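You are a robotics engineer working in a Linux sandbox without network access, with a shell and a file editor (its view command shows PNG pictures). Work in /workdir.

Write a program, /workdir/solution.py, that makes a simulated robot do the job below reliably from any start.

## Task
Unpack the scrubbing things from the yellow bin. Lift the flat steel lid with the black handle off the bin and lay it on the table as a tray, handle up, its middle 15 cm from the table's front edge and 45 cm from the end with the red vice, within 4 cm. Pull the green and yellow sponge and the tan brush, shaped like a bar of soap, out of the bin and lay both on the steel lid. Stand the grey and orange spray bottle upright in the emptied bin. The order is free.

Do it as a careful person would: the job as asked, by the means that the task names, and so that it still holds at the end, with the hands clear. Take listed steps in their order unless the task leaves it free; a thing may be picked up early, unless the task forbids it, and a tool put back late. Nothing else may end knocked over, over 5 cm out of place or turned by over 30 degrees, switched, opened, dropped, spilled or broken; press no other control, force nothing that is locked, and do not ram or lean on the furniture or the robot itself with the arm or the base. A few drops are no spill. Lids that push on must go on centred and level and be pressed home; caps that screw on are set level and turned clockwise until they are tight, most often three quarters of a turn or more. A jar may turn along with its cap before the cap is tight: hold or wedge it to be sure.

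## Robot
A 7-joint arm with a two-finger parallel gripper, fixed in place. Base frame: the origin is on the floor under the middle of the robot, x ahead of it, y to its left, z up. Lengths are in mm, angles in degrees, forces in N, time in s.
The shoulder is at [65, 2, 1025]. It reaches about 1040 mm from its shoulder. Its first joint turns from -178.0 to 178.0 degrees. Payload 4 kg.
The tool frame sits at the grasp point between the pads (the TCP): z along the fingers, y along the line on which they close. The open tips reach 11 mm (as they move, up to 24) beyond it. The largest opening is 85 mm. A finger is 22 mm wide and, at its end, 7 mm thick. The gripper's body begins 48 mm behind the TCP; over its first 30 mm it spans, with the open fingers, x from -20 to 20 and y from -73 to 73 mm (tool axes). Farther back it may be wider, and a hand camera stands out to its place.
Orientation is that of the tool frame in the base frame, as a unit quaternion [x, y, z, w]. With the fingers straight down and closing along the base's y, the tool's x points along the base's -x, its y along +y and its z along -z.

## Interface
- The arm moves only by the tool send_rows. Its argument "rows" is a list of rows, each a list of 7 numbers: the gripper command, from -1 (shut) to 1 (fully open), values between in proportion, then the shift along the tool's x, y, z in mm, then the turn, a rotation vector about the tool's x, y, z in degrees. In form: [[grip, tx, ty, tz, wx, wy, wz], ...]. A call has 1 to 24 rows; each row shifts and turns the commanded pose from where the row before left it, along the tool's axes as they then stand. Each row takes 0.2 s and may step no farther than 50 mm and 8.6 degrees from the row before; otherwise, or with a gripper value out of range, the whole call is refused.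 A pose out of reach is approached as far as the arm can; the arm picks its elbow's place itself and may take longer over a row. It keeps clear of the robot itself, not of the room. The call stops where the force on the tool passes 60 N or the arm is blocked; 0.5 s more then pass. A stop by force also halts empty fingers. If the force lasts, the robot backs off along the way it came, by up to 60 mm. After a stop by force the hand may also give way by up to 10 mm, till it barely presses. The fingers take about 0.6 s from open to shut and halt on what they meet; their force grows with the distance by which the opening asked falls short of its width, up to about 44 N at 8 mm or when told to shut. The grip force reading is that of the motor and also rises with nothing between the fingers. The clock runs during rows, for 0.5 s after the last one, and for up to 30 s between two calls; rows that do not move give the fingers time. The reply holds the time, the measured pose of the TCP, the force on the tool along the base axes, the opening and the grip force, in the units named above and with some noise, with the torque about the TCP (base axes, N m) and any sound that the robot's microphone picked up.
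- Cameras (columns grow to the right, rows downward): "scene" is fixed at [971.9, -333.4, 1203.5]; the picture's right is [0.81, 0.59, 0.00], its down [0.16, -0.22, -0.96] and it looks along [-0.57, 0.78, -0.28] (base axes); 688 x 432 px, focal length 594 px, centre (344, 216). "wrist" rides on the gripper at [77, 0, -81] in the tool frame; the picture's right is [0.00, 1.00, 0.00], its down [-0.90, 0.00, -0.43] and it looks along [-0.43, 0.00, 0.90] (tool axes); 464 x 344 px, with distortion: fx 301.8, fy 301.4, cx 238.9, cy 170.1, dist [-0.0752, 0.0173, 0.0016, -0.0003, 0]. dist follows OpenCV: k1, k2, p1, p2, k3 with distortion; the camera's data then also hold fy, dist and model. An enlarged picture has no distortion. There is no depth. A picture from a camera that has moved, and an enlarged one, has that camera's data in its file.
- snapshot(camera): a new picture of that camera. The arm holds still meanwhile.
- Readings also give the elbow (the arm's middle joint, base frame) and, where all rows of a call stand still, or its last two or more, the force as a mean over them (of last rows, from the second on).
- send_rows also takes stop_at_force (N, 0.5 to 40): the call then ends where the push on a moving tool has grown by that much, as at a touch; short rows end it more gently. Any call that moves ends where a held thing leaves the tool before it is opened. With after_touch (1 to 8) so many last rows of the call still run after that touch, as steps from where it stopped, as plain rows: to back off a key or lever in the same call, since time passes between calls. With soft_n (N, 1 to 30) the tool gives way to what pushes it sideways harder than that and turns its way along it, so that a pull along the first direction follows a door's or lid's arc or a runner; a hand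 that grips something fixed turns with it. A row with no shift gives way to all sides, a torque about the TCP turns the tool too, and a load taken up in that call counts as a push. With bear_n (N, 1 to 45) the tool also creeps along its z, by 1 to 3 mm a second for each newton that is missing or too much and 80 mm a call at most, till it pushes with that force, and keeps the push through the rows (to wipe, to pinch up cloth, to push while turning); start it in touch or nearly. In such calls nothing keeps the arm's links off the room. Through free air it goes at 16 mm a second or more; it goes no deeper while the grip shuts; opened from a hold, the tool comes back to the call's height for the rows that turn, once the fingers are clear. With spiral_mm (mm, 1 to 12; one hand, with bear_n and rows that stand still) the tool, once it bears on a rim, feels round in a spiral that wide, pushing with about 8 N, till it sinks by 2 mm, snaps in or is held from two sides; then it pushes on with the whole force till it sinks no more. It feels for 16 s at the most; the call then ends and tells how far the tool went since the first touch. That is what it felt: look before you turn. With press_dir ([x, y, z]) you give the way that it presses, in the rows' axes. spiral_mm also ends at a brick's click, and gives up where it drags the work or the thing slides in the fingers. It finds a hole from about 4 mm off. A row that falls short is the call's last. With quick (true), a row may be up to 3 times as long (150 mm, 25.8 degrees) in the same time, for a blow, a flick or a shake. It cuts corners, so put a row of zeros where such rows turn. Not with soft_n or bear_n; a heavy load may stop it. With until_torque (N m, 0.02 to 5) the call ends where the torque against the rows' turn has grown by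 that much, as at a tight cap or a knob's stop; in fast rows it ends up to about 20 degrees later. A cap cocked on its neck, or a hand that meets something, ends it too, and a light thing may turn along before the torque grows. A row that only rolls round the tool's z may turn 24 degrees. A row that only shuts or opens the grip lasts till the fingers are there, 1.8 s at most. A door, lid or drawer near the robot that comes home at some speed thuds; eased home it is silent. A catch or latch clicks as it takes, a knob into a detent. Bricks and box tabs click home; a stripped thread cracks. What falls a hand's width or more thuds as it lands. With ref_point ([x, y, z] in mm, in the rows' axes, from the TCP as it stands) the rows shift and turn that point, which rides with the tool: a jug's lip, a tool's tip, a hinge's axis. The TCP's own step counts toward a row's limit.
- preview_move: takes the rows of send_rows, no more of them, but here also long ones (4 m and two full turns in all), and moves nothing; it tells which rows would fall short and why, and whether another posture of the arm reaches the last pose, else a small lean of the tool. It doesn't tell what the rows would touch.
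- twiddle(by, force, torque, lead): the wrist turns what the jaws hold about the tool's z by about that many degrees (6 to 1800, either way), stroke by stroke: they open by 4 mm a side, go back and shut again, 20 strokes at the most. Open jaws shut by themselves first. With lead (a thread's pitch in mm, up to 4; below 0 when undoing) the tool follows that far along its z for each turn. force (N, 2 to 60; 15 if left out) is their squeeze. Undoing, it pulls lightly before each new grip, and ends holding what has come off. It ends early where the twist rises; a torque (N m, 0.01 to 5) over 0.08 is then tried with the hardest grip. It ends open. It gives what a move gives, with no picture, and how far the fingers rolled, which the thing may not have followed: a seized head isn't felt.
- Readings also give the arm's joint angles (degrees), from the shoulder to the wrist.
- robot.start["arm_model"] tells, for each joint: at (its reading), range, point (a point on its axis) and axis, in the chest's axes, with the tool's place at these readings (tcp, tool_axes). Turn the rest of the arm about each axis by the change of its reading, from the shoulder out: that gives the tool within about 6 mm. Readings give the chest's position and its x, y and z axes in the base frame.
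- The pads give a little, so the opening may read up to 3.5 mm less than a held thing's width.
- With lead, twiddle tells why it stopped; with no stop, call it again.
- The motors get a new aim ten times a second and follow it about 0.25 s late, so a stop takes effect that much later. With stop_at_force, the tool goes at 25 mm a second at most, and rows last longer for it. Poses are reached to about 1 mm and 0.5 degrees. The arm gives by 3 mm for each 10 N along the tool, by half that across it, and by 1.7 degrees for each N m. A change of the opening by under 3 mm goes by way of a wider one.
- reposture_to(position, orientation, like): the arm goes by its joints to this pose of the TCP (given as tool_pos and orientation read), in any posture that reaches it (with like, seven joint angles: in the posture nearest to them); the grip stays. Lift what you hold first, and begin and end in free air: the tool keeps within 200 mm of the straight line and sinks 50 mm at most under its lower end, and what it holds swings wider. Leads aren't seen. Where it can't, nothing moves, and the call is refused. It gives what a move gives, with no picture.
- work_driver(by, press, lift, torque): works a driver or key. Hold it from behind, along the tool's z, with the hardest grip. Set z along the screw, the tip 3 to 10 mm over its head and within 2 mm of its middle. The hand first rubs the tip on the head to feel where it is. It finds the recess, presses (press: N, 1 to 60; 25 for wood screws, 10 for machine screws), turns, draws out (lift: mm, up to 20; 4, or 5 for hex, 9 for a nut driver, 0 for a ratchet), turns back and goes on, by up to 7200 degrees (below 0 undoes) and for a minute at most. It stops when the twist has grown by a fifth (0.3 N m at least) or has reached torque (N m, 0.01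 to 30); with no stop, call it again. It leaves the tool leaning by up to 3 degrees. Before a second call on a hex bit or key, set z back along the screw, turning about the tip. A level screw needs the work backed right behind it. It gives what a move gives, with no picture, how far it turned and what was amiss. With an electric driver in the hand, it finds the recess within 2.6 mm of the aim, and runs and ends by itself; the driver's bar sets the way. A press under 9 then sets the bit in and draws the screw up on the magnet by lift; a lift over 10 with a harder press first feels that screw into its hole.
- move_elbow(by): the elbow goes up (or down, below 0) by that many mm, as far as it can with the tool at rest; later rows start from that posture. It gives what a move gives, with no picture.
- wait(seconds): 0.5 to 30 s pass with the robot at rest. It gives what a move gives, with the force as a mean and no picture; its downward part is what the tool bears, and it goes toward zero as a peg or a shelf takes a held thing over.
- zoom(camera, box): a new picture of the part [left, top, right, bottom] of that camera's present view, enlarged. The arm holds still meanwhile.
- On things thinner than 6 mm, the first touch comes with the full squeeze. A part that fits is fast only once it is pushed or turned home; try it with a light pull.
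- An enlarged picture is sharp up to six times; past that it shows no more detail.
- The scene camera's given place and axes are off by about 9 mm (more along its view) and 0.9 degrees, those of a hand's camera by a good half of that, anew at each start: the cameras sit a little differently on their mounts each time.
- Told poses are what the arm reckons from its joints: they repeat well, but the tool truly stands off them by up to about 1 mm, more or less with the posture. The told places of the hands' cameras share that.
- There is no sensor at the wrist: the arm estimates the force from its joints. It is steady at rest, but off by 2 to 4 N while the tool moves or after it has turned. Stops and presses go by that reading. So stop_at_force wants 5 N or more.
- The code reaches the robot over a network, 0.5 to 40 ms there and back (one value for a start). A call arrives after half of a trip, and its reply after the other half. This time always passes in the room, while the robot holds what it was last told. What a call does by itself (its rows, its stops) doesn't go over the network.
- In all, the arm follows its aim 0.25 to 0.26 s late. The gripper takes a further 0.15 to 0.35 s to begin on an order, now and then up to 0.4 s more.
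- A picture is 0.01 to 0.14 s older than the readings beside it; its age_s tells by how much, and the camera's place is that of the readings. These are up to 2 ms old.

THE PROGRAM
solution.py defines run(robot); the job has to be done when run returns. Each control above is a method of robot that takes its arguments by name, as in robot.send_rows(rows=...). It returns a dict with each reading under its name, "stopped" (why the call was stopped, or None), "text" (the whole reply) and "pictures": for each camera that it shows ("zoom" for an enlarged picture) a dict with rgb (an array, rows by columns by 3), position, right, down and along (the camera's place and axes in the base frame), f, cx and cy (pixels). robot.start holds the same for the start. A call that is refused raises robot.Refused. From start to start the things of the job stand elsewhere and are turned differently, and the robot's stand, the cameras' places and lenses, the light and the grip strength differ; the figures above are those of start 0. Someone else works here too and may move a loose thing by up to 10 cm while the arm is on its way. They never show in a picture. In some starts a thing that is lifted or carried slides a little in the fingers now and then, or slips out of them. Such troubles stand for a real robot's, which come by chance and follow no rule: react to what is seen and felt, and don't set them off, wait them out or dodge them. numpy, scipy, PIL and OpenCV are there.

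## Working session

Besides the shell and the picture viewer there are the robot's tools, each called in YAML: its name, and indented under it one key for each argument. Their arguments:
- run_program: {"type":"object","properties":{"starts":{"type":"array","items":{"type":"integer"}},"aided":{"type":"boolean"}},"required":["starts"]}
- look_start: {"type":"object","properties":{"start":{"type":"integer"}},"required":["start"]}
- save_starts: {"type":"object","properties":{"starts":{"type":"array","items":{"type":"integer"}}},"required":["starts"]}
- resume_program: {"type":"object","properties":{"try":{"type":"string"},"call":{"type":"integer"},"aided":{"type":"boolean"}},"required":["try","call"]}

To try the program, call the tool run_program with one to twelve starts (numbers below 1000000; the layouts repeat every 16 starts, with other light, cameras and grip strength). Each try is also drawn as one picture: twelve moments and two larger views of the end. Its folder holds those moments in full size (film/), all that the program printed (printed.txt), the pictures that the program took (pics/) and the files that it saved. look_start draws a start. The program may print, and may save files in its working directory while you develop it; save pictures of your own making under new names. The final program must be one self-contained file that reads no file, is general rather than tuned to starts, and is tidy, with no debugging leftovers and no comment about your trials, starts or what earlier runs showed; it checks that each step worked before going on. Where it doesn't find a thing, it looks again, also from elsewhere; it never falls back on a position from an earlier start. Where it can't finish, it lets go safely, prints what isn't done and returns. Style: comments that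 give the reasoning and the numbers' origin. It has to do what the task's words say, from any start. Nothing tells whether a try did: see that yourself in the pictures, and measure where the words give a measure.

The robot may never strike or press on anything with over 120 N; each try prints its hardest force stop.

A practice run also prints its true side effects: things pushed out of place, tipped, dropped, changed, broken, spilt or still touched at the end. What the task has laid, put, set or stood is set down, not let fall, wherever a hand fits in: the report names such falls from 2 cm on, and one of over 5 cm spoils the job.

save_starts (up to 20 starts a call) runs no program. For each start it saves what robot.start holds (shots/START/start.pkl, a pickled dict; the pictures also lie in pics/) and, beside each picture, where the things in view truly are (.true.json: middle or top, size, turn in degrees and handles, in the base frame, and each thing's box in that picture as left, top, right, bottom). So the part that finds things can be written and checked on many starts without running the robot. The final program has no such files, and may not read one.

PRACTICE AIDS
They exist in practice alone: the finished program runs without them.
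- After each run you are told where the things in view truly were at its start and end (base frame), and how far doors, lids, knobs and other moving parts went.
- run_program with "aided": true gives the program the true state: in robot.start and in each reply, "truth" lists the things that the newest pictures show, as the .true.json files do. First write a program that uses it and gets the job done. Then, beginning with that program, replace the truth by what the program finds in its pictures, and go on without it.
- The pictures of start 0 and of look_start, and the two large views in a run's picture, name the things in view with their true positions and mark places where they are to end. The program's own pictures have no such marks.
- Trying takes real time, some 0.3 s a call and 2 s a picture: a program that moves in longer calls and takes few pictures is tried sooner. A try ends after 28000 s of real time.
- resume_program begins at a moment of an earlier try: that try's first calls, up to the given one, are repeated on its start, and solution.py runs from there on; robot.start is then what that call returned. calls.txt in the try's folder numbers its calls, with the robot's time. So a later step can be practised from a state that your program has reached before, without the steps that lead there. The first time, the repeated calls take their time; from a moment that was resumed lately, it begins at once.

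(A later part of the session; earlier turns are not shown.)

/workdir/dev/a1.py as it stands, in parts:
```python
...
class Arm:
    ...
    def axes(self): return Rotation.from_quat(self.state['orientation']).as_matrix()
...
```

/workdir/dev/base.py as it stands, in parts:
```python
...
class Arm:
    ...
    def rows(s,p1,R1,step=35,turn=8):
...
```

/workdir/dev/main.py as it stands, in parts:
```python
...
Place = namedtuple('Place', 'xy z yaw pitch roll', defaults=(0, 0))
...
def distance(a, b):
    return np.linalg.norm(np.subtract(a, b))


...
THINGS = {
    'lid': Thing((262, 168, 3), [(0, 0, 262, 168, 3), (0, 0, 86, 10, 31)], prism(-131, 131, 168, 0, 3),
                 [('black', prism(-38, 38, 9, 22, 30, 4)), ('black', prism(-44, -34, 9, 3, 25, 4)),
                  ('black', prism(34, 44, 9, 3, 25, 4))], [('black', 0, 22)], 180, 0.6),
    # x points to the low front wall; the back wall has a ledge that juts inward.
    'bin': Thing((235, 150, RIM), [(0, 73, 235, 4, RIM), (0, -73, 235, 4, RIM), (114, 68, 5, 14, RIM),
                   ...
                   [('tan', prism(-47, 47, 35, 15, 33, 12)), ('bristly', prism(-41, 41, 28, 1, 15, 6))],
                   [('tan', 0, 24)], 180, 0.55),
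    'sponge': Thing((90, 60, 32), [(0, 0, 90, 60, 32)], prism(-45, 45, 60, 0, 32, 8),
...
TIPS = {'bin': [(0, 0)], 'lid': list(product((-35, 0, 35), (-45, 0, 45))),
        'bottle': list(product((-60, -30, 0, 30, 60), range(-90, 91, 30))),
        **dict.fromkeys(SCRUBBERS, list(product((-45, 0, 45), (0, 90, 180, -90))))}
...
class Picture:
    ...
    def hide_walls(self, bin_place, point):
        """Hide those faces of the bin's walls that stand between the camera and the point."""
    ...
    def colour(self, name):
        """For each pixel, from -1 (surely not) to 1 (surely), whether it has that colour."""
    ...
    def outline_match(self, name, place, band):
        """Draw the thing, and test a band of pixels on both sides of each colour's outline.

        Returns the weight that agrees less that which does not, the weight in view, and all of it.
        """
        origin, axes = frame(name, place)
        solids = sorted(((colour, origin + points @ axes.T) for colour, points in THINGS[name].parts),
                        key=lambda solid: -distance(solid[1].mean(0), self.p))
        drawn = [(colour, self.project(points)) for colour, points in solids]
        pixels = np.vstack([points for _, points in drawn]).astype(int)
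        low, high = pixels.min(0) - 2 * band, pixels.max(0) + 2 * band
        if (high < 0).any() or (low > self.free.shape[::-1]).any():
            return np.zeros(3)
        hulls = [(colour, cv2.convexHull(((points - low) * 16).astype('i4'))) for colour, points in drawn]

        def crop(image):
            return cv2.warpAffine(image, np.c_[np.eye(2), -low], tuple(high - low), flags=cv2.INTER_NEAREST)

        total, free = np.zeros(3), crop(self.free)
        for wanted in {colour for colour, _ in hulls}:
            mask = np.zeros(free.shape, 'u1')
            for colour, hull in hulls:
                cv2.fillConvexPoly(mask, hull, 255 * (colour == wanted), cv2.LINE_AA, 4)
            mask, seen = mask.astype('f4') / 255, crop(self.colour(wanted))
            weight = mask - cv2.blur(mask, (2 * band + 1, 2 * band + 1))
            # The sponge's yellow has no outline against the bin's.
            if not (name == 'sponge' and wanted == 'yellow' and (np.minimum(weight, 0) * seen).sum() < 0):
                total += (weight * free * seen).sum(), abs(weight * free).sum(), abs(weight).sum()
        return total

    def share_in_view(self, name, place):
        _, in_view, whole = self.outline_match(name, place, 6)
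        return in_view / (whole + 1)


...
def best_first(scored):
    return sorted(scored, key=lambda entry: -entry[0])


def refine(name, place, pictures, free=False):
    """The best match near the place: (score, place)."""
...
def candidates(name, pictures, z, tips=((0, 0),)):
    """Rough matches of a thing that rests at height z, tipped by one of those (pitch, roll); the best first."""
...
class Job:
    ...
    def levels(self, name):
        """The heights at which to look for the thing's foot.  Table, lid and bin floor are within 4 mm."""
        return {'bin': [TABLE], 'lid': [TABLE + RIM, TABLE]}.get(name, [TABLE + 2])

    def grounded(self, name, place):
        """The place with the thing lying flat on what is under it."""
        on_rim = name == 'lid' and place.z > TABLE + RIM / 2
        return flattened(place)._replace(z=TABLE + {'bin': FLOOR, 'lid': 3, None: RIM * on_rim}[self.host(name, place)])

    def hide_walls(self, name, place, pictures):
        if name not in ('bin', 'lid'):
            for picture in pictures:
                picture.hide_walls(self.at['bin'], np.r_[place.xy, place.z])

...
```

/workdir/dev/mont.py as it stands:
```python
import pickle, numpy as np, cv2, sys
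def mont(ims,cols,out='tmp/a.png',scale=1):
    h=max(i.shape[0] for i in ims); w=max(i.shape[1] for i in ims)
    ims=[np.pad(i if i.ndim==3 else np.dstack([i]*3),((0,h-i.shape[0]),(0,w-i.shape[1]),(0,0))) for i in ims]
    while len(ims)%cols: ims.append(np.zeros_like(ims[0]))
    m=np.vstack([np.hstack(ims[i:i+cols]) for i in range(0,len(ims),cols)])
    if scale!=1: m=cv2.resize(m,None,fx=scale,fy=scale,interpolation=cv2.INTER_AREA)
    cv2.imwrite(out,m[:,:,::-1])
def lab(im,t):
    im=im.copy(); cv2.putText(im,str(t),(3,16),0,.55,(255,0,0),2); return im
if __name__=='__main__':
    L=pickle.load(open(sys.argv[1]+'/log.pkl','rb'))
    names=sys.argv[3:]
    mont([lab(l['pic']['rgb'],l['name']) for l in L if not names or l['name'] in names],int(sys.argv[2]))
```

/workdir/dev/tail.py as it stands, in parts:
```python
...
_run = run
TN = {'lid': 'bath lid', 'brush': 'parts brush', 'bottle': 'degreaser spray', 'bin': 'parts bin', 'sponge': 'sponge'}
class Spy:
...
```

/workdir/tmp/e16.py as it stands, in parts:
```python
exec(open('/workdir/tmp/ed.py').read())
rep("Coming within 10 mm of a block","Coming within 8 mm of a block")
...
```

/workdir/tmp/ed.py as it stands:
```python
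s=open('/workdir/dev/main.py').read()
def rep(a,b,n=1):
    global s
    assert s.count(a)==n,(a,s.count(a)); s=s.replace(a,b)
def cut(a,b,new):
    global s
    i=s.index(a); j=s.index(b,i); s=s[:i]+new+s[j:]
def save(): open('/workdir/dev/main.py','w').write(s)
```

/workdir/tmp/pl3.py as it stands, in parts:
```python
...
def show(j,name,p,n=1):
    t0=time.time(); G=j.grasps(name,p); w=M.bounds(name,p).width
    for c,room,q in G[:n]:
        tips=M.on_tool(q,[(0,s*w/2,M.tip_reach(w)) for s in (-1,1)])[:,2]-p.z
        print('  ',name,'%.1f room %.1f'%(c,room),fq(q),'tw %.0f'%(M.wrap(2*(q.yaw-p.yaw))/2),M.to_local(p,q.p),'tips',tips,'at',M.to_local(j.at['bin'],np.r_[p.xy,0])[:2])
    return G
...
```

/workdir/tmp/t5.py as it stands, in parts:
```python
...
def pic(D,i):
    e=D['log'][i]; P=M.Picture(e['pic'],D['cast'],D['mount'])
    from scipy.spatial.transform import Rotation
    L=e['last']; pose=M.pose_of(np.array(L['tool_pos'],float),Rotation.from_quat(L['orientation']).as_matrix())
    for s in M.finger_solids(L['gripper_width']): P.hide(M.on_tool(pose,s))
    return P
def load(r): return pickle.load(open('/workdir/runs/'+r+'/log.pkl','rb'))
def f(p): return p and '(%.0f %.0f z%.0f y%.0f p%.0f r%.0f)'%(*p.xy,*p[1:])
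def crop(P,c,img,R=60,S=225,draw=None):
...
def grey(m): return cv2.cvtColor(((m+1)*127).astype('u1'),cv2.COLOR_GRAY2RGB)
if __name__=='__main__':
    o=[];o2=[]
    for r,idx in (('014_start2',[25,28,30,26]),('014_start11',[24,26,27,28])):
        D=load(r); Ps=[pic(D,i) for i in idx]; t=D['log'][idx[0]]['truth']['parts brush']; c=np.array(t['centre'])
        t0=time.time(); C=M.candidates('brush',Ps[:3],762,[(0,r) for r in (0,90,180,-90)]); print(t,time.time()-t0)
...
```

```bash
cd /workdir; cat > tmp/t7.py <<'EOF'
# replay of exams offline
import sys
sys.path.insert(0,'/workdir/tmp')
from t5 import *
TN = {'lid': 'bath lid', 'brush': 'parts brush', 'bottle': 'degreaser spray', 'bin': 'parts bin', 'sponge': 'sponge'}
def replay(r,k,D=None,show=None):
    D=D or load(r); name,rough,i0,i1,at=D['exams'][k]; rough=M.Place(*rough)
    j=M.Job.__new__(M.Job); j.at={a:M.Place(*b) for a,b in at.items()}
    Ps=[pic(D,i) for i in range(i0,i1)]
    if not Ps: print(r,k,name,'no pics'); return
    t=D['log'][i1-1]['truth'][TN[name]]
    j.hide_walls(name,rough,Ps)
    sh=[round(P.share_in_view(name,rough),2) for P in Ps]
    Qs=[P for P in Ps if P.share_in_view(name,rough)>0.3]
    print(r[2:],k,name,f(rough),sh,'true',np.round(t['centre']),t['yaw'],t.get('tilt'))
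    if len(Qs)<2: Qs=Ps
    starts=[rough]+[p for z in j.levels(name) for _,p in M.candidates(name,Qs,z,M.TIPS[name])[:4]]
    free=M.best_first(M.refine(name,s,Qs,name!='bin') for s in starts)[0]
    flat=M.best_first(M.refine(name,j.grounded(name,s),Qs) for s in starts+[free[1]])[0]
    print('     free %.2f'%free[0],f(free[1]),'flat %.2f'%flat[0],f(flat[1]))
    if show is not None:
        c=np.array(t['centre'],float)
        for P in Ps:
            show.append(crop(P,c,P.raw,S=200,draw=(name,flat[1]))); show.append(crop(P,c,grey(P.colour('tan')*P.free),S=200)); show.append(crop(P,c,grey(P.colour('bristly')*P.free),S=200))
if __name__=='__main__':
    o=[]
    for a in sys.argv[1:]:
        r,ks=a.split(':'); D=load(r)
        for k in (map(int,ks.split(',')) if ks!='*' else range(len(D['exams']))):
            replay(r,k,D,o)
    mont(o,9,scale=1)
EOF
time python3 tmp/t7.py 016_start0:0,2,3 016_start4:0,2,6
```

```text
6_start0 0 brush (336 668 z762 y111 p0 r0) [np.float64(1.0), np.float64(1.0), np.float64(1.0)] true [336. 672. 783.] 109.0 180
     free 0.72 (336 670 z760 y109 p-0 r0) flat 0.66 (336 669 z763 y110 p0 r0)
6_start0 2 brush (480 400 z762 y35 p-45 r-90) [np.float64(1.0), np.float64(1.0), np.float64(1.0)] true [477. 412. 782.] 27.0 90
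     free 0.55 (477 412 z760 y27 p0 r86) flat 0.52 (476 412 z764 y27 p0 r90)
6_start0 3 brush (351 794 z762 y110 p45 r0) [np.float64(1.0), np.float64(1.0), np.float64(1.0)] true [477. 412. 782.] 27.0 90
     free 0.33 (364 801 z760 y137 p1 r-9) flat 0.31 (363 802 z760 y137 p0 r0)
6_start4 0 brush (687 287 z762 y70 p-45 r0) [np.float64(1.0), np.float64(1.0), np.float64(1.0)] true [300. 554. 783.] -105.0 77
     free 0.32 (905 513 z761 y32 p41 r169) flat 0.17 (935 529 z760 y52 p0 r-180)
6_start4 2 brush (542 437 z762 y0 p0 r0) [np.float64(0.87), np.float64(1.0), np.float64(1.0)] true [541. 431. 781.] -1.0 180
     free 0.55 (542 433 z760 y-0 p0 r-0) flat 0.48 (541 433 z764 y-0 p0 r0)
6_start4 6 brush (772 336 z762 y45 p45 r0) [np.float64(1.0), np.float64(1.0), np.float64(1.0)] true [541. 431. 781.] -1.0 180
     free 0.31 (927 533 z760 y50 p43 r-94) flat 0.15 (934 542 z760 y51 p0 r-90)
real	0m42.200s
user	0m43.008s
sys	0m0.308s
```

View /workdir/tmp/a.png

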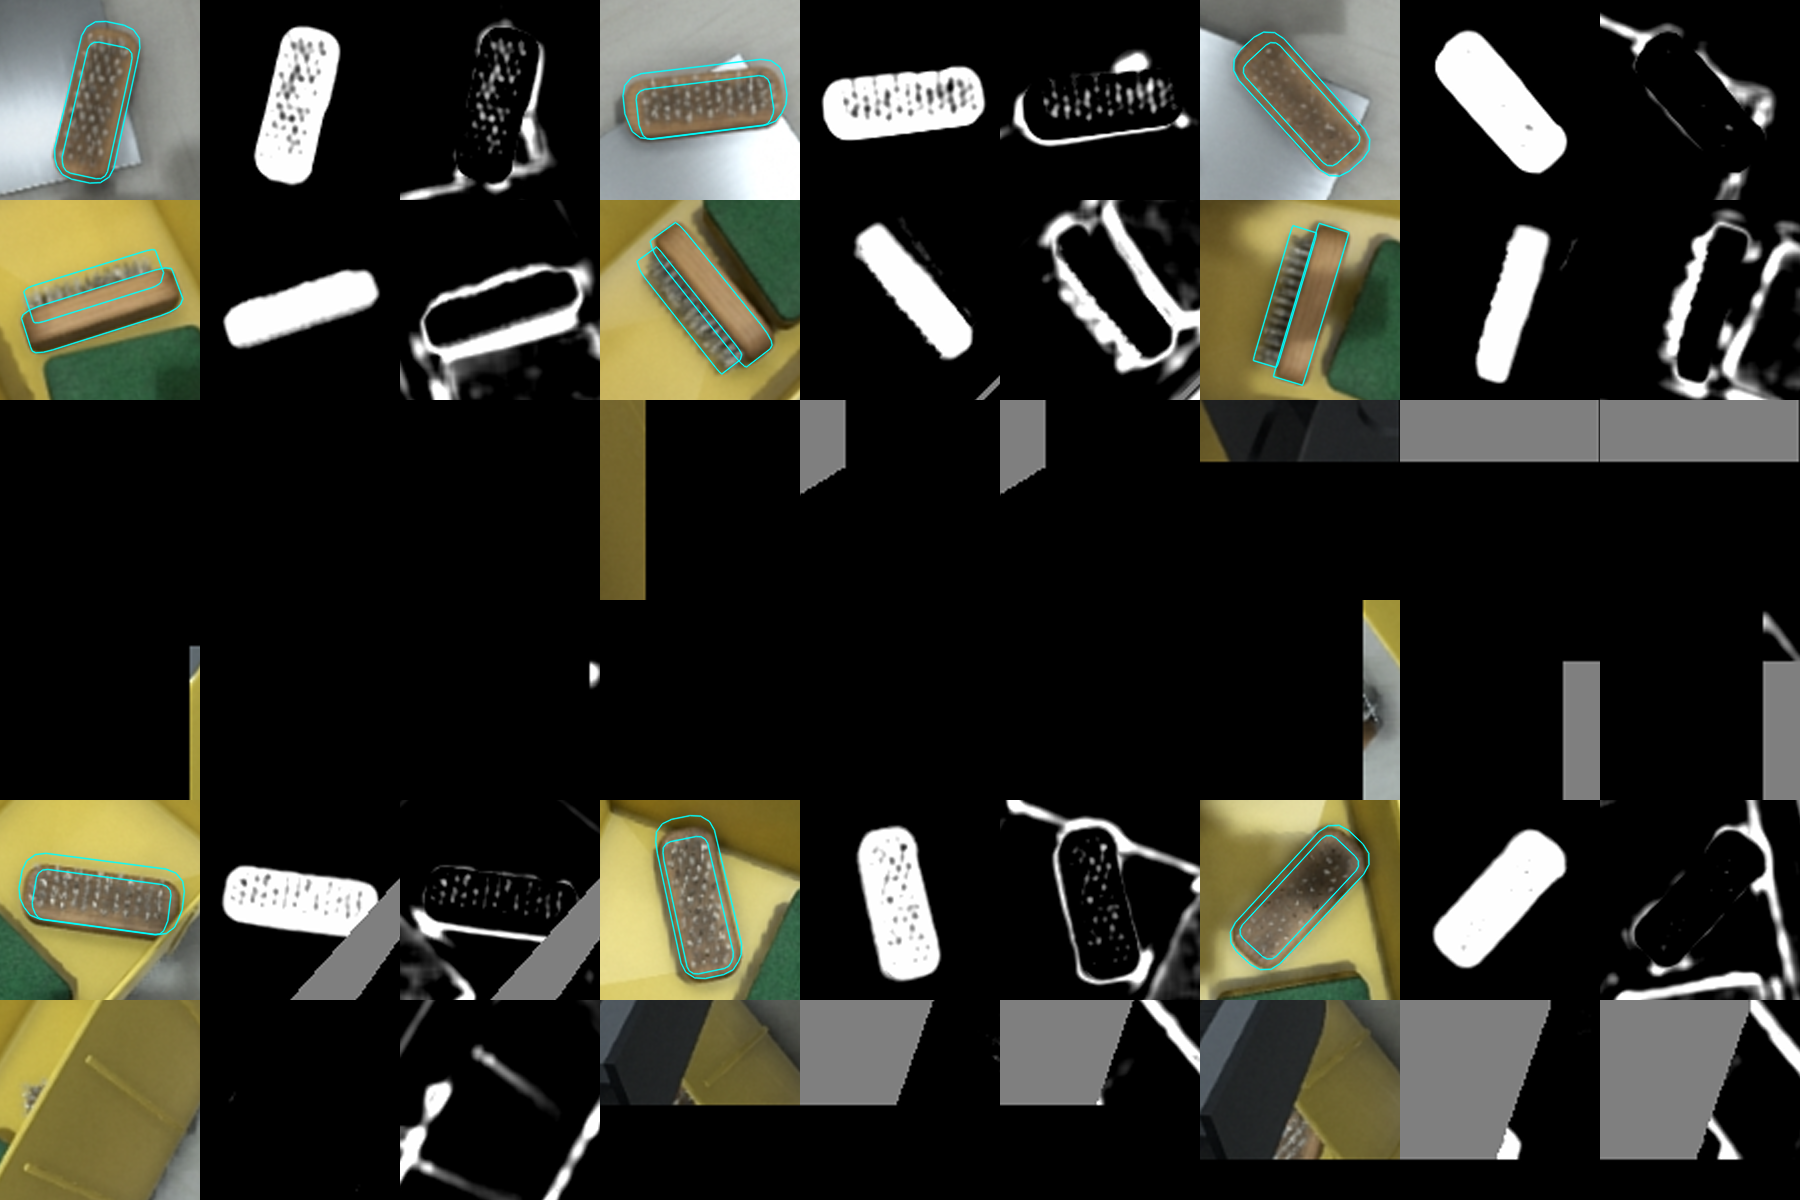

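```bash
cd /workdir; cat > tmp/e17.py <<'EOF'
exec(open('/workdir/tmp/ed.py').read())
rep("""        solids = sorted(((colour, origin + points @ axes.T) for colour, points in THINGS[name].parts),
                        key=lambda solid: -distance(solid[1].mean(0), self.p))
""","""        # Far parts first; the sparse bristles hide nothing.
        solids = sorted(((colour, origin + points @ axes.T) for colour, points in THINGS[name].parts),
                        key=lambda solid: (solid[0] != 'bristly', -distance(solid[1].mean(0), self.p)))
""")
rep("""            weight = mask - cv2.blur(mask, (2 * band + 1, 2 * band + 1))
""","""            # Narrow shadows look like bristles, so these have less say.
            weight = (mask - cv2.blur(mask, (2 * band + 1, 2 * band + 1))) * (0.35 if wanted == 'bristly' else 1)
""")
save()
EOF
python3 tmp/e17.py; time python3 tmp/t7.py 016_start0:0,1,2,3,4,5 016_start4:0,1,2,3,4,5,6,7,8 | sed 's/np.float64//g'
```

```text
6_start0 0 brush (336 668 z762 y111 p0 r0) [(1.0), (1.0), (1.0)] true [336. 672. 783.] 109.0 180
     free 0.81 (336 670 z760 y109 p-4 r176) flat 0.79 (335 670 z763 y109 p0 r-180)
6_start0 1 brush (363 589 z762 y-24 p0 r0) [(1.0), (1.0), (1.0)] true [365. 591. 780.] 157.0 176
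     free 0.88 (364 590 z760 y156 p-1 r176) flat 0.85 (364 590 z760 y156 p0 r-180)
6_start0 2 brush (480 400 z762 y35 p-45 r-90) [(1.0), (1.0), (1.0)] true [477. 412. 782.] 27.0 90
     free 0.62 (477 411 z760 y27 p9 r87) flat 0.57 (477 412 z764 y26 p0 r90)
6_start0 3 brush (351 794 z762 y110 p45 r0) [(1.0), (1.0), (1.0)] true [477. 412. 782.] 27.0 90
     free 0.44 (338 805 z760 y122 p67 r86) flat 0.31 (328 820 z760 y136 p0 r90)
6_start0 4 brush (928 259 z762 y30 p45 r-90) [(1.0), (1.0), (1.0)] true [477. 412. 782.] 27.0 90
     free 0.20 (904 549 z760 y73 p33 r-70) flat 0.16 (901 590 z760 y82 p0 r-90)
6_start0 5 brush (845 264 z762 y35 p45 r0) [(1.0), (1.0), (1.0)] true [477. 412. 782.] 27.0 90
     free 0.33 (886 557 z760 y64 p47 r-77) flat 0.10 (784 212 z760 y138 p0 r-90)
6_start4 0 brush (687 287 z762 y70 p-45 r0) [(1.0), (1.0), (1.0)] true [300. 554. 783.] -105.0 77
     free 0.27 (899 511 z760 y36 p44 r-5) flat 0.15 (703 279 z760 y37 p0 r90)
6_start4 1 brush (307 553 z762 y75 p0 r-90) [(1.0), (1.0), (1.0)] true [300. 554. 783.] -105.0 77
     free 0.75 (300 555 z762 y75 p0 r-80) flat 0.57 (302 554 z763 y76 p0 r-90)
6_start4 2 brush (542 437 z762 y0 p0 r0) [(0.87), (1.0), (1.0)] true [541. 431. 781.] -1.0 180
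     free 0.71 (541 432 z760 y179 p0 r179) flat 0.66 (541 433 z764 y-1 p0 r-180)
6_start4 3 brush (668 290 z762 y114 p-45 r0) [(1.0), (1.0), (1.0)] true [541. 431. 781.] -1.0 180
     free 0.36 (544 428 z760 y-1 p-0 r-165) flat 0.29 (544 428 z764 y-1 p0 r-180)
6_start4 4 brush (711 275 z762 y30 p0 r0) [(1.0), (1.0), (1.0)] true [541. 431. 781.] -1.0 180
     free 0.23 (785 583 z760 y30 p43 r-164) flat 0.10 (702 281 z760 y29 p0 r90)
6_start4 5 brush (381 772 z762 y155 p-45 r0) [(1.0), (1.0), (1.0)] true [541. 431. 781.] -1.0 180
     free 0.43 (377 767 z760 y156 p-77 r76) flat 0.31 (390 760 z760 y137 p0 r90)
6_start4 6 brush (772 336 z762 y45 p45 r0) [(1.0), (1.0), (1.0)] true [541. 431. 781.] -1.0 180
     free 0.32 (926 533 z760 y50 p43 r-93) flat 0.18 (952 563 z760 y52 p0 r-90)
6_start4 7 brush (542 438 z762 y180 p0 r0) [(0.88), (1.0), (1.0)] true [541. 433. 781.] -2.0 180
     free 0.74 (542 433 z760 y-3 p0 r-178) flat 0.68 (542 433 z764 y-2 p0 r-180)
6_start4 8 brush (443 383 z762 y85 p0 r90) [(0.98), (0.69), (1.0)] true [443. 381. 782.] -96.0 90
     free 0.64 (442 382 z760 y84 p3 r91) flat 0.63 (442 382 z764 y84 p0 r90)
real	1m47.893s
user	1m49.780s
sys	0m0.616s
```

```bash
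cd /workdir; sed -i "s/\[('tan', 0, 24)\], 180, 0.55)/[('tan', 0, 24)], 180, 0.5)/" dev/main.py; grep -nE '^  #|SHORT|EXAM|DROP|Looking|REFUSED' runs/016_start0/out.txt | grep -v ' pic ' | sed -E 's/ F \[[^]]*\] w [0-9.]+ [0-9.]+//' | cut -c1-170 | awk 'NR>=150 && NR<=290'
```

```text
292:  SHORT [ 793.7  303.6 1038.4] [-18.4  40.    0. ] [ 809.9  247.4 1047.6] [ 3.6 40.3  0.1] [176. -63.  95.  57.  95.  74. -52.] 0] out of reach, approached as far as 
294:  #199 t=433.3 find/search/examine/examine/look/travel [815.7, 240.1, 1050.4] [176 -63  95  52  90  74 -43]  
295:  SHORT [ 831.4  229.9 1059.6] [16.6 30.   0. ] [ 815.7  240.1 1050.4] [ 6.8 37.4  0.4] [176. -63.  95.  52.  90.  74. -43.] 0] out of reach, approached as far as the
296:  #200 ELBOW [815.7, 240.2, 1050.5] [176 -63  95  52  90  74 -43] 
297:  #201 t=435.0 find/search/examine/examine/look/travel [818.0, 236.0, 1052.2] [175 -62  96  51  88  74 -40]  
298:  SHORT [ 831.4  229.9 1059.6] [16.6 30.   0. ] [ 818.   236.  1052.2] [ 7.7 36.8  0.6] [175. -62.  96.  51.  88.  74. -40.] 0] out of reach, approached as far as the
299:  #202 t=436.2 find/search/examine/examine/look/unwind/travel [818.0, 234.1, 1060.4] [175 -62  96  50  87  74 -40]  
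300:  SHORT [ 818.  236. 1140.] [ 7.7 36.8  0.6] [ 818.   234.1 1060.4] [ 7.5 37.1  0.7] [175. -62.  96.  50.  87.  74. -40.] 1] out of reach, approached as far as the ar
301:  #203 ELBOW [818.0, 234.4, 1059.9] [175 -62  96  50  87  74 -40] 
302:  #204 t=437.9 find/search/examine/examine/look/unwind/travel [818.1, 232.2, 1067.3] [175 -61  96  49  87  75 -39]  
303:  SHORT [ 818.  236. 1140.] [ 7.7 36.8  0.6] [ 818.1  232.2 1067.3] [ 7.5 37.1  0.7] [175. -61.  96.  49.  87.  75. -39.] 9] out of reach, approached as far as the ar
304:  #205 t=439.2 find/search/examine/examine/look/travel [820.5, 229.1, 1066.6] [175 -63  92  47  88  76 -37]  
305:  SHORT [ 831.4  229.9 1059.6] [16.6 30.   0. ] [ 820.5  229.1 1066.6] [ 8.5 36.2  1.3] [175. -63.  92.  47.  88.  76. -37.] 0] out of reach, approached as far as the
306:  #206 ELBOW [820.5, 229.2, 1066.6] [175 -62  95  47  86  75 -37] 
307:  #207 t=441.3 find/search/examine/examine/look/travel [821.7, 227.1, 1065.7] [175 -62  95  46  85  75 -34]  
308:  SHORT [ 831.4  229.9 1059.6] [16.6 30.   0. ] [ 821.7  227.1 1065.7] [ 9.6 35.5  1.5] [175. -62.  95.  46.  85.  75. -34.] 9] out of reach, approached as far as the
315:EXAM brush (928 259 z762 y30 p45 r-90) False true (477, 412, 782, 27.0, 90)
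316:  #209 t=458.1 find/search/examine/examine/look/travel [775.6, 117.6, 1045.3] [160 -74  71  31  63  92  54]  
318:  #211 t=461.4 find/search/examine/examine/look/travel [725.0, 268.3, 1043.6] [176 -56  98  73  93  78 -71]  
319:  SHORT [ 702.2  338.4 1044.6] [-36.4  40.    0. ] [ 725.   268.3 1043.6] [-1.5 39.9 -0.4] [176. -56.  98.  73.  93.  78. -71.] 0] out of reach, approached as far as 
320:  #212 ELBOW [725.2, 267.9, 1043.5] [176 -56  99  73  93  78 -71] 
321:  #213 t=463.0 find/search/examine/examine/look/travel [725.5, 267.6, 1044.6] [175 -61  90  73 100  85 -71]  
322:  SHORT [ 702.2  338.4 1044.6] [-36.4  40.    0. ] [ 725.5  267.6 1044.6] [-1.8 40.  -0.3] [175. -61.  90.  73. 100.  85. -71.] 9] out of reach, approached as far as 
323:  #214 t=464.1 find/search/examine/examine/look/unwind/travel [725.8, 266.1, 1051.9] [175 -61  90  73 100  85 -71]  
324:  SHORT [ 725.5  267.6 1140. ] [-1.8 40.  -0.3] [ 725.8  266.1 1051.9] [-2.5 40.2 -0.1] [175. -61.  90.  73. 100.  85. -71.] 1] out of reach, approached as far as the
325:  #215 ELBOW [725.8, 266.3, 1052.7] [175 -58  95  73  96  82 -72] 
326:  #216 t=466.0 find/search/examine/examine/look/unwind/travel [726.3, 265.6, 1058.9] [175 -57  94  72  95  82 -71]  
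327:  SHORT [ 725.5  267.6 1140. ] [-1.8 40.  -0.3] [ 726.3  265.6 1058.9] [-2.4 40.   0.4] [175. -57.  94.  72.  95.  82. -71.] 1] out of reach, approached as far as the
328:  #217 t=466.9 find/search/examine/examine/look/travel [726.4, 264.4, 1059.4] [175 -57  94  71  95  82 -71]  
329:  SHORT [ 702.2  338.4 1044.6] [-36.4  40.    0. ] [ 726.4  264.4 1059.4] [-2.9 40.   0.4] [175. -57.  94.  71.  95.  82. -71.] 1] out of reach, approached as far as 
330:  #218 ELBOW [726.4, 264.6, 1059.4] [175 -57  94  71  95  82 -71] 
331:  #219 t=468.4 find/search/examine/examine/look/travel [726.4, 264.6, 1059.4] [175 -57  94  71  95  82 -71]  
332:  SHORT [ 702.2  338.4 1044.6] [-36.4  40.    0. ] [ 726.4  264.6 1059.4] [-2.8 40.   0.3] [175. -57.  94.  71.  95.  82. -71.] 1] out of reach, approached as far as 
334:  #221 t=470.1 find/search/examine/examine/look/travel [736.5, 239.9, 1073.9] [175 -59  90  51  81  88 -38]  
335:  SHORT [ 742.1  229.3 1081.5] [18.6 18.   0. ] [ 736.5  239.9 1073.9] [10.5 26.2  0.4] [175. -59.  90.  51.  81.  88. -38.] 1] out of reach, approached as far as the
336:  #222 ELBOW [736.6, 239.9, 1074.2] [175 -58  94  51  78  86 -38] 
337:  #223 t=472.2 find/search/examine/examine/look/travel [736.6, 237.4, 1074.0] [175 -58  93  50  77  87 -36]  
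338:  SHORT [ 742.1  229.3 1081.5] [18.6 18.   0. ] [ 736.6  237.4 1074. ] [11.3 25.5  0.5] [175. -58.  93.  50.  77.  87. -36.] 1] out of reach, approached as far as the
339:  #224 t=473.1 find/search/examine/examine/look/unwind/travel [737.1, 236.8, 1077.5] [175 -57  96  50  75  86 -35]  
340:  SHORT [ 736.6  237.4 1140. ] [11.3 25.5  0.5] [ 737.1  236.8 1077.5] [11.3 25.5  0.5] [175. -57.  96.  50.  75.  86. -35.] 1] out of reach, approached as far as the
341:  #225 ELBOW [737.0, 236.7, 1077.7] [175 -57  95  50  75  86 -35] 
342:  #226 t=474.8 find/search/examine/examine/look/unwind/travel [737.7, 233.8, 1086.2] [175 -56  95  49  75  86 -35]  
343:  SHORT [ 736.6  237.4 1140. ] [11.3 25.5  0.5] [ 737.7  233.8 1086.2] [10.8 25.8  0.7] [175. -56.  95.  49.  75.  86. -35.] 0] out of reach, approached as far as the
344:  #227 t=476.1 find/search/examine/examine/look/travel [738.3, 231.1, 1085.3] [175 -57  95  48  75  87 -34]  
345:  SHORT [ 742.1  229.3 1081.5] [18.6 18.   0. ] [ 738.3  231.1 1085.3] [11.4 25.2  1. ] [175. -57.  95.  48.  75.  87. -34.] 0] out of reach, approached as far as the
346:  #228 ELBOW [738.3, 231.1, 1085.1] [175 -57  95  48  75  87 -34] 
347:  #229 t=478.0 find/search/examine/examine/look/travel [739.1, 228.1, 1084.8] [175 -57  95  47  74  87 -32]  
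348:  SHORT [ 742.1  229.3 1081.5] [18.6 18.   0. ] [ 739.1  228.1 1084.8] [11.9 24.5  1.2] [175. -57.  95.  47.  74.  87. -32.] 0] out of reach, approached as far as the
355:EXAM brush (845 264 z762 y35 p45 r0) False true (477, 412, 782, 27.0, 90)
356:  #231 t=491.2 find/search/sweep/travel [117.4, 373.3, 1250.6] [150 -32  27 105  47  68 -45]  
358:  #233 t=494.0 find/search/sweep/travel [72.9, 379.5, 1250.9] [150 -30  26 105  43  64 -40]  
360:Looking again: the brush is not to be seen.
361:  #235 REPOSTURE [319.6, 450.4, 1140.1] [60 15  0 74  0 73  0] 
362:  #236 t=502.5 find/look/travel [214.8, 641.5, 1129.3] [74 38 -5 40  4 84 -1]  
366:  #238 t=508.1 find/find/look/travel [340.3, 267.2, 1089.1] [ 53 -18   7 130   9  21  -9]  
368:  #240 t=510.3 find/find/look/travel [444.3, 366.2, 1128.6] [56 17 18 74 -7 72  6]  
373:  #243 t=516.0 take/approach/travel [509.7, 359.4, 956.8] [ 55  39  22  70  -6  70 -14]  
374:  #244 t=517.5 take/open_to [509.6, 359.4, 956.8] [ 55  39  22  70  -6  70 -14]  
377:  #246 t=522.9 take/feel [510.0, 360.7, 851.5] [ 55  46  22  78  -8  56 -14]  
378:  #247 t=524.0 take/feel [509.3, 361.2, 838.7] [ 55  46  21  79  -8  54 -14]  
381:  #249 t=526.3 take/feel [508.9, 360.8, 813.7] [ 54  48  20  81  -9  50 -13] stopped in row 9: the force on the tool changed by as much as was asked; the commanded po
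383:  #250 t=527.4 take/feel [509.7, 359.9, 802.3] [ 54  49  20  81  -9  49 -13]  
385:  #251 t=529.1 take/open_to [510.3, 360.3, 804.8] [ 54  49  20  81  -9  49 -13]  
386:  #252 t=530.3 take/open_to [510.3, 360.3, 804.7] [ 54  49  20  81  -9  49 -13]  
387:  #253 t=532.0 carry [508.6, 359.2, 838.2] [ 55  46  21  80  -7  53 -14]  
389:  #254 t=534.9 carry [509.8, 359.7, 956.9] [ 54  39  21  69  -5  70 -14]  
391:  #255 t=539.2 carry/deliver/deliver/travel [370.9, 561.1, 956.7] [ 69  47  16  52  -8  77 -20]  
393:  #256 t=541.5 carry/deliver/deliver/travel [312.0, 646.0, 900.1] [ 74  58  13  41  -8  78 -21]  
398:  #258 t=548.5 carry/deliver/deliver/set_down/feel [312.0, 649.2, 810.2] [ 74  62  11  48  -9  65 -20] stopped in row 24: the force on the tool changed by as much as 
400:  #259 t=550.2 carry/deliver/deliver/set_down/feel [311.8, 648.3, 805.5] [ 74  62  11  48  -8  65 -20] stopped in row 6: the force on the tool changed by as much as w
401:  #260 t=551.5 carry/deliver/deliver/set_down/feel [312.6, 647.7, 804.4] [ 74  62  11  49  -8  64 -20] stopped in row 4: the force on the tool changed by as much as w
402:  #261 t=553.7 open_to [312.4, 647.5, 804.5] [ 74  62  11  50  -8  64 -20]  
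403:  #262 t=556.2  [313.8, 648.7, 930.8] [ 72  58  11  34  -7  83 -22]  
404:  #263 t=558.7 find/look/travel [214.1, 642.4, 1129.2] [78 38  4 40 -3 84  1]  
405:  #264 t=560.2 find/look/open_to [214.8, 643.0, 1129.4] [78 38  4 40 -3 85  1]  
411:  #267 t=567.5 find/find/look/travel [338.8, 265.5, 1090.7] [ 64 -19  14 130  21  23 -22]  
413:  #269 t=569.8 find/find/look/travel [443.5, 365.7, 1128.5] [ 65  18  32  75 -12  72   9]  
416:  #271 t=574.1 find/search/look/travel [404.7, 427.1, 1209.6] [ 68  22  31  54 -14  89   8]  
418:  #273 t=578.0 find/search/examine/examine/look/travel [494.8, 293.8, 1015.3] [  4  29 -15  87 -32  64  97]  
420:  #275 t=583.1 find/search/examine/examine/look/travel [348.2, 437.3, 1016.9] [ 97  30  32  88  23  62 -89]  
422:  #277 t=586.1 find/search/examine/examine/look/travel [439.3, 382.2, 1043.5] [43 20 -3 86  1 57 -1]  
429:EXAM brush (473 417 z762 y30 p0 r0) (474 416 z760 y28 p0 r0) true (474, 416, 781, 28.0, 180)
430:  #279 t=597.1 take/approach/travel [478.8, 418.7, 948.3] [ 48  36   2  75   2  59 -20]  
431:  #280 t=598.6 take/open_to [478.9, 418.8, 948.4] [ 48  36   2  75   2  59 -20]  
434:  #282 t=604.0 take/feel [478.2, 418.3, 843.3] [ 48  43   2  83   3  44 -21]  
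435:  #283 t=605.1 take/feel [478.4, 418.6, 830.5] [ 48  44   2  84   3  43 -21]  
438:  #285 t=607.5 take/feel [478.5, 418.7, 793.0] [ 48  47   2  86   3  38 -21]  
439:  #286 t=609.6 take/open_to [478.4, 418.6, 792.7] [ 48  47   3  86   3  38 -21]  
440:  #287 t=610.7 take/open_to [478.4, 418.6, 792.7] [ 48  47   3  86   3  38 -21]  
441:  #288 t=612.4 carry [479.0, 418.9, 833.9] [ 48  44   2  83   3  44 -21]  
443:  #289 t=615.3 carry [477.9, 419.4, 948.5] [ 48  36   2  75   3  60 -21]  
445:  #290 t=618.6 carry/deliver/travel [435.9, 465.2, 980.0] [ 42  41  -2  61 -14  76 -29]  
447:  #291 t=620.7 carry/deliver/travel [392.4, 511.6, 979.3] [ 35  42 -10  69 -31  69 -30]  
449:  #292 t=622.2 carry/deliver/travel [393.9, 511.5, 950.0] [ 34  44 -10  71 -32  65 -28]  
451:DROP brush 0.33 Pose(p=array([393.1, 511.5, 950. ]), yaw=np.float64(-5.454562738540993), lean=-22.771279842881473, roll=28.121560521541966)
452:  #293 t=624.1 carry/deliver/open_to [393.6, 511.4, 950.4] [ 34  44 -10  72 -32  65 -28]  
454:  #294 t=625.7 carry/deliver [393.6, 511.4, 950.4] [ 34  44 -10  72 -32  65 -28]  
455:  #295 t=627.2 open_to [393.6, 511.4, 950.4] [ 34  44 -10  72 -32  65 -28]  
456:  #296 t=627.9  [393.6, 511.4, 950.4] [ 34  44 -10  72 -32  65 -28]  
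457:Looking again: the brush left the fingers.
458:  #297 t=630.3 unwind/travel [394.0, 511.5, 1140.3] [ 36  39  -9  45 -30  92 -45]  
459:  #298 REPOSTURE [344.0, 435.5, 1140.0] [54 15 -4 74  2 72 -1] 
460:  #299 t=636.0 find/look/travel [214.1, 641.7, 1129.8] [74 38 -8 40  5 84 -2]  
461:  #300 t=637.5 find/look/open_to [214.3, 641.6, 1129.9] [74 38 -8 40  5 84 -2]  
465:  #302 t=644.7 find/find/look/travel [341.9, 266.2, 1089.2] [ 54 -18   8 130   9  21  -8]  
467:  #304 t=646.9 find/find/look/travel [445.5, 365.5, 1128.9] [54 17 15 74 -6 72  4]  
470:  #306 t=651.7 find/search/look/travel [367.2, 471.6, 1208.7] [62 23  9 50 -4 89  2]  
472:  #308 t=656.1 find/search/examine/examine/look/travel [352.5, 413.5, 1018.3] [ 27  26 -10  90 -35  66 101]  
474:  #310 t=664.3 find/search/examine/examine/look/travel [161.5, 496.6, 1016.9] [  78   30  -34   89   54   79 -115]  
476:  #312 t=667.1 find/search/examine/examine/look/travel [266.9, 477.4, 1046.1] [ 27  28 -61  88  33  62 -27]  
483:EXAM brush (286 522 z762 y25 p0 r90) (293 508 z760 y25 p0 r-90) true (293, 510, 778, 25.0, 90)
484:  #314 t=679.6 take/approach/travel [293.8, 508.0, 887.2] [ 35  64 -77  75  62  85 100]  
485:  #315 t=681.1 take/open_to [293.8, 508.0, 887.2] [ 35  64 -77  75  62  85 100]  
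488:  #317 t=684.5 take/feel [295.3, 509.6, 826.0] [ 35  68 -74  78  66  80  98]  
491:  #319 t=686.9 take/feel [294.3, 509.1, 787.8] [ 34  71 -72  81  70  76  95]  
492:  #320 t=688.4 take/open_to [294.2, 509.1, 788.0] [ 34  71 -72  81  70  76  95]  
493:  #321 t=689.5 take/open_to [294.2, 509.1, 788.0] [ 34  71 -72  81  70  76  95]  
494:  #322 t=691.2 carry [294.1, 509.1, 828.6] [ 34  68 -74  79  66  79  97]  
496:  #323 t=693.3 carry [294.6, 509.0, 888.2] [ 35  64 -77  74  62  86 100]  
498:  #324 t=698.3 carry/deliver/deliver/travel [190.1, 650.9, 891.6] [ 64  67 -61  40  55  92  37]  
503:  #326 t=705.7 carry/deliver/deliver/set_down/feel [189.2, 650.6, 794.1] [ 63  74 -59  47  57  82  33] stopped in row 24: the force on the tool changed by as much as 
505:  #327 t=706.8 carry/deliver/deliver/set_down/feel [189.2, 650.5, 794.1] [ 63  73 -59  47  57  82  33] stopped in row 3: the force on the tool changed by as much as w
506:  #328 t=708.3 open_to [189.2, 650.5, 794.1] [ 63  73 -59  47  57  82  33]  
507:  #329 t=711.0  [190.0, 650.2, 935.2] [ 66  65 -61  34  54  97  39]  
508:  #330 t=713.9 find/look/travel [214.2, 642.7, 1128.5] [ 60  46 -59  38  46  91 -16]  
509:  #331 t=715.4 find/look/open_to [214.7, 642.4, 1129.0] [ 60  46 -59  38  46  91 -16]  
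517:  #335 t=723.1 find/look/travel [341.5, 266.5, 1090.0] [ -71   26 -135  129   57   35  -54]  
519:  #337 t=725.5 find/look/travel [444.6, 365.4, 1129.0] [  4  31 -72  73  38  80 -27]  
522:  #339 t=732.0 find/look/travel [666.9, 80.7, 1096.1] [-53  59 -96  85  44  49  21]  
524:  #341 t=735.5 find/look/travel [612.2, 261.1, 1096.9] [ 37  26 -13  86  62  62 -95]  
528:  #343 t=740.9 take/approach/travel [769.4, 209.1, 1028.3] [ 17  56 -23  26  32  85 -42]  
529:  #344 t=742.2 take/open_to [769.8, 208.5, 1028.8] [ 17  56 -23  26  32  85 -42]  
532:  #346 t=743.9 take/feel [769.1, 208.0, 1006.8] [ 16  55 -22  31  32  81 -45]  
535:  #348 t=746.3 take/feel [769.7, 209.4, 968.0] [ 15  55 -22  38  32  74 -47]  
536:  #349 t=748.2 take/open_to [769.7, 209.5, 968.1] [ 15  55 -22  38  32  74 -47]  
537:  #350 t=749.3 take/open_to [769.7, 209.5, 968.1] [ 15  55 -22  38  32  74 -47]  
538:  #351 t=751.0 carry [769.8, 208.1, 1008.6] [ 16  56 -22  30  31  82 -44]  
540:  #352 t=752.5 carry [769.9, 208.5, 1029.5] [ 17  56 -21  25  31  86 -42]  
542:  #353 t=756.0 carry/deliver/travel [658.1, 277.7, 1133.6] [ 15  46 -33  26  21  97 -43]  
544:  #354 t=758.1 carry/deliver/travel [547.2, 343.9, 1134.9] [  6  38 -43  50   5  86 -44]  
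546:DROP bottle 0.75 Pose(p=array([ 547.4,  345.4, 1134. ]), yaw=np.float64(-5.7619279033342465), lean=-3.8606263517849126, roll=24.323054636088614)
```

```bash
cd /workdir; cat > tmp/j.py <<'EOF'
import re,sys,glob,numpy as np
for r in sorted(glob.glob('runs/01[3456]*')):
    L=open(r+'/out.txt').read().split('\n'); rows=[]
    for i,l in enumerate(L):
        m=re.match(r'  #(\d+) (\S+) ?(\S*) \[([^\]]*)\].*?\[ *(-?\d+ +-?\d+ +-?\d+ +-?\d+ +-?\d+ +-?\d+ +-?\d+)\]',l)
        if m and 'pic' not in m[2]:
            p=np.array(m[4].split(','),float); j=np.array(m[5].split(),int); az=np.degrees(np.arctan2(p[1],p[0]-60))
            rows.append((int(m[1]),m[3],round(az),j,L[i+1].startswith('  SHORT'),p))
    off=np.array([(x[3][0]-x[2]+180)%360-180 for x in rows])
    print(r[5:],'n',len(rows),'share off>60: %.2f'%(abs(off)>60).mean(),'>100: %.2f'%(abs(off)>100).mean())
    for k,x in enumerate(rows):
        if x[4] and not rows[k-1][4] and not rows[k-2][4]: print('     before',rows[k-1][2],rows[k-1][3],'->',x[0],x[1][-25:],x[2],x[3])
EOF
python3 tmp/j.py; grep -n -m14 -E '^  #' runs/016_start0/out.txt | cut -c1-200
```

```text
013_start1 n 97 share off>60: 0.04 >100: 0.01
013_start10 n 133 share off>60: 0.26 >100: 0.21
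013_start2 n 96 share off>60: 0.07 >100: 0.02
013_start3 n 98 share off>60: 0.05 >100: 0.01
013_start5 n 97 share off>60: 0.10 >100: 0.02
013_start6 n 99 share off>60: 0.02 >100: 0.00
013_start7 n 100 share off>60: 0.02 >100: 0.00
013_start9 n 100 share off>60: 0.98 >100: 0.94
014_start11 n 84 share off>60: 0.29 >100: 0.25
     before 85 [116  42  79  57 -52  92  27] -> 55 ind/look/travel/<genexpr> 83 [138  78 150 133 -81 108  66]
     before 16 [ -44   79 -143   96   52   98   13] -> 93 ind/look/travel/<genexpr> 58 [ -64   -4 -151  104   43   78 -102]
     before 77 [-59 -45 -74  77 -60  98  45] -> 109 nd/sweep/travel/<genexpr> 74 [-50 -50 -30 101 -74 111  66]
     before 14 [-78 -37 -30 104 -59  83  57] -> 117 nd/sweep/travel/<genexpr> 56 [-61 -47 -12 108 -65 117  76]
014_start12 n 129 share off>60: 0.08 >100: 0.05
     before 78 [ 64  22 -24  68  11  73  -8] -> 52 ind/look/travel/<genexpr> 76 [ 40 -20 -38 145  17   3 -34]
     before 78 [ 97  21  30  70 -13  74   9] -> 75 ind/look/travel/<genexpr> 76 [ 43 -18 -36 145  24   3 -39]
     before 78 [85 20 11 69 -5 73  4] -> 105 ind/look/travel/<genexpr> 76 [ 44 -18 -35 145  33   4 -48]
     before 86 [89 27  7 59 -4 76  3] -> 140 ind/look/travel/<genexpr> 83 [  83   -9  -18  145   92   21 -115]
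     before 78 [ 43  35 -70  67  41  82 -26] -> 173 ind/look/travel/<genexpr> 76 [ -31   18 -135  145   88   38 -106]
     before 31 [ -46   83 -143  121   58   76   -8] -> 181 ind/look/travel/<genexpr> 58 [ -64   12 -164  132   65   63 -109]
014_start13 n 17 share off>60: 0.00 >100: 0.00
014_start14 n 106 share off>60: 0.08 >100: 0.05
     before 67 [176  -9  99  73  11  87  -7] -> 13 lid/look/travel/<genexpr> 67 [175  -9  99  73  11  87  -7]
     before 0 [ 78 -43  77 118   0  38  57] -> 28 ind/look/travel/<genexpr> -1 [ 79 -43  78 118   0  38  57]
     before 40 [ 37   3  40 121 -58  74 120] -> 151 ind/look/travel/<genexpr> 61 [ -1 -39 -45 134 -46  26  23]
014_start15 n 103 share off>60: 0.03 >100: 0.00
     before 82 [ 74  72 -34  33  32  80  43] -> 49  82 [ 82  72 -31   1  31 107  53]
014_start18 n 103 share off>60: 0.03 >100: 0.00
014_start2 n 78 share off>60: 0.10 >100: 0.03
     before 43 [121  43 156 105 -64  97  63] -> 9 sweep/travel/<genexpr> 70 [128  50 162 106 -72 117  71]
014_start26 n 104 share off>60: 0.03 >100: 0.00
     before 82 [ 96  77  68  34 -64  89  70] -> 50  82 [ 84  70  63   2 -62 109  54]
015_start0 n 311 share off>60: 0.02 >100: 0.00
     before 76 [  73   70  -41    4   36  104 -123] -> 50 k/get_to/travel/<genexpr> 76 [  73   70  -41    4   36  104 -123]
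     before 69 [  62   67  -28   16   17   94 -116] -> 256 k/get_to/travel/<genexpr> 70 [  66   71  -25    2   17  104 -107]
     before 84 [ 84  65 -18  20  23  89 135] -> 289 k/get_to/travel/<genexpr> 83 [ 85  71 -13   2  20 102 128]
015_start4 n 379 share off>60: 0.08 >100: 0.00
     before 71 [129  50 160 105 -73 116  70] -> 11 p/get_to/travel/<genexpr> 71 [130  50 160 105 -73 117  70]
016_start0 n 340 share off>60: 0.14 >100: 0.12
     before 11 [163 -63 113  36  32  67  39] -> 189 amine/examine/look/travel 19 [175 -64  93  58  97  75 -52]
016_start4 n 266 share off>60: 0.11 >100: 0.07
     before 71 [129  50 160 105 -73 116  70] -> 11 sweep/travel 71 [130  50 160 106 -73 117  70]
     before 17 [169 -65 103  27  35  89  59] -> 181 amine/examine/look/travel 27 [175 -57  93  71  87  76 -55]
1:  #1 t=1.3 open_to [373.3, 44.7, 1156.1] F [0.5, -0.3, -0.1] w 85.3 0.0 [113 -25  72  88  24 100 141]  
2:  #2 t=6.7 sweep/travel [375.5, -156.6, 1230.8] F [6.6, 3.2, -4.1] w 85.3 0.1 [ 12 -21  43  96 -12  71  44]  
3:  #3 t=8.6 sweep/travel [376.7, -209.6, 1249.5] F [6.8, 3.5, -6.4] w 85.3 0.2 [-22 -23   6 105   8  50  -7]  
4:  #4 pic 0 sweep
5:  #5 t=11.1 sweep/travel [440.6, -3.4, 1249.9] F [6.2, 1.8, -4.7] w 85.3 0.0 [ -4 -22  -2 104  -2  51   2]  
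6:  #6 pic 1 sweep
7:  #7 t=13.6 sweep/travel [379.5, 204.9, 1250.1] F [6.2, 3.2, -4.0] w 85.3 0.0 [ 14 -23  -9 104 -13  51  12]  
8:  #8 pic 2 sweep
9:  #9 t=16.0 sweep/travel [218.4, 345.4, 1250.0] F [7.0, 2.3, -2.2] w 85.3 0.0 [ 32 -24 -16 104 -23  54  23]  
10:  #10 pic 3 sweep
11:  #11 t=18.0 sweep/travel [72.9, 379.4, 1250.3] F [5.6, 3.0, 0.3] w 85.3 0.1 [ 44 -25 -20 104 -30  57  30]  
12:  #12 pic 4 sweep
13:  #13 t=21.6 find_lid/look/travel [485.1, 269.0, 1232.0] F [7.5, 1.0, -4.6] w 85.3 0.0 [ 24  16 -13  57   4  90  -2]  
14:  #14 pic 5 find_lid/look
```

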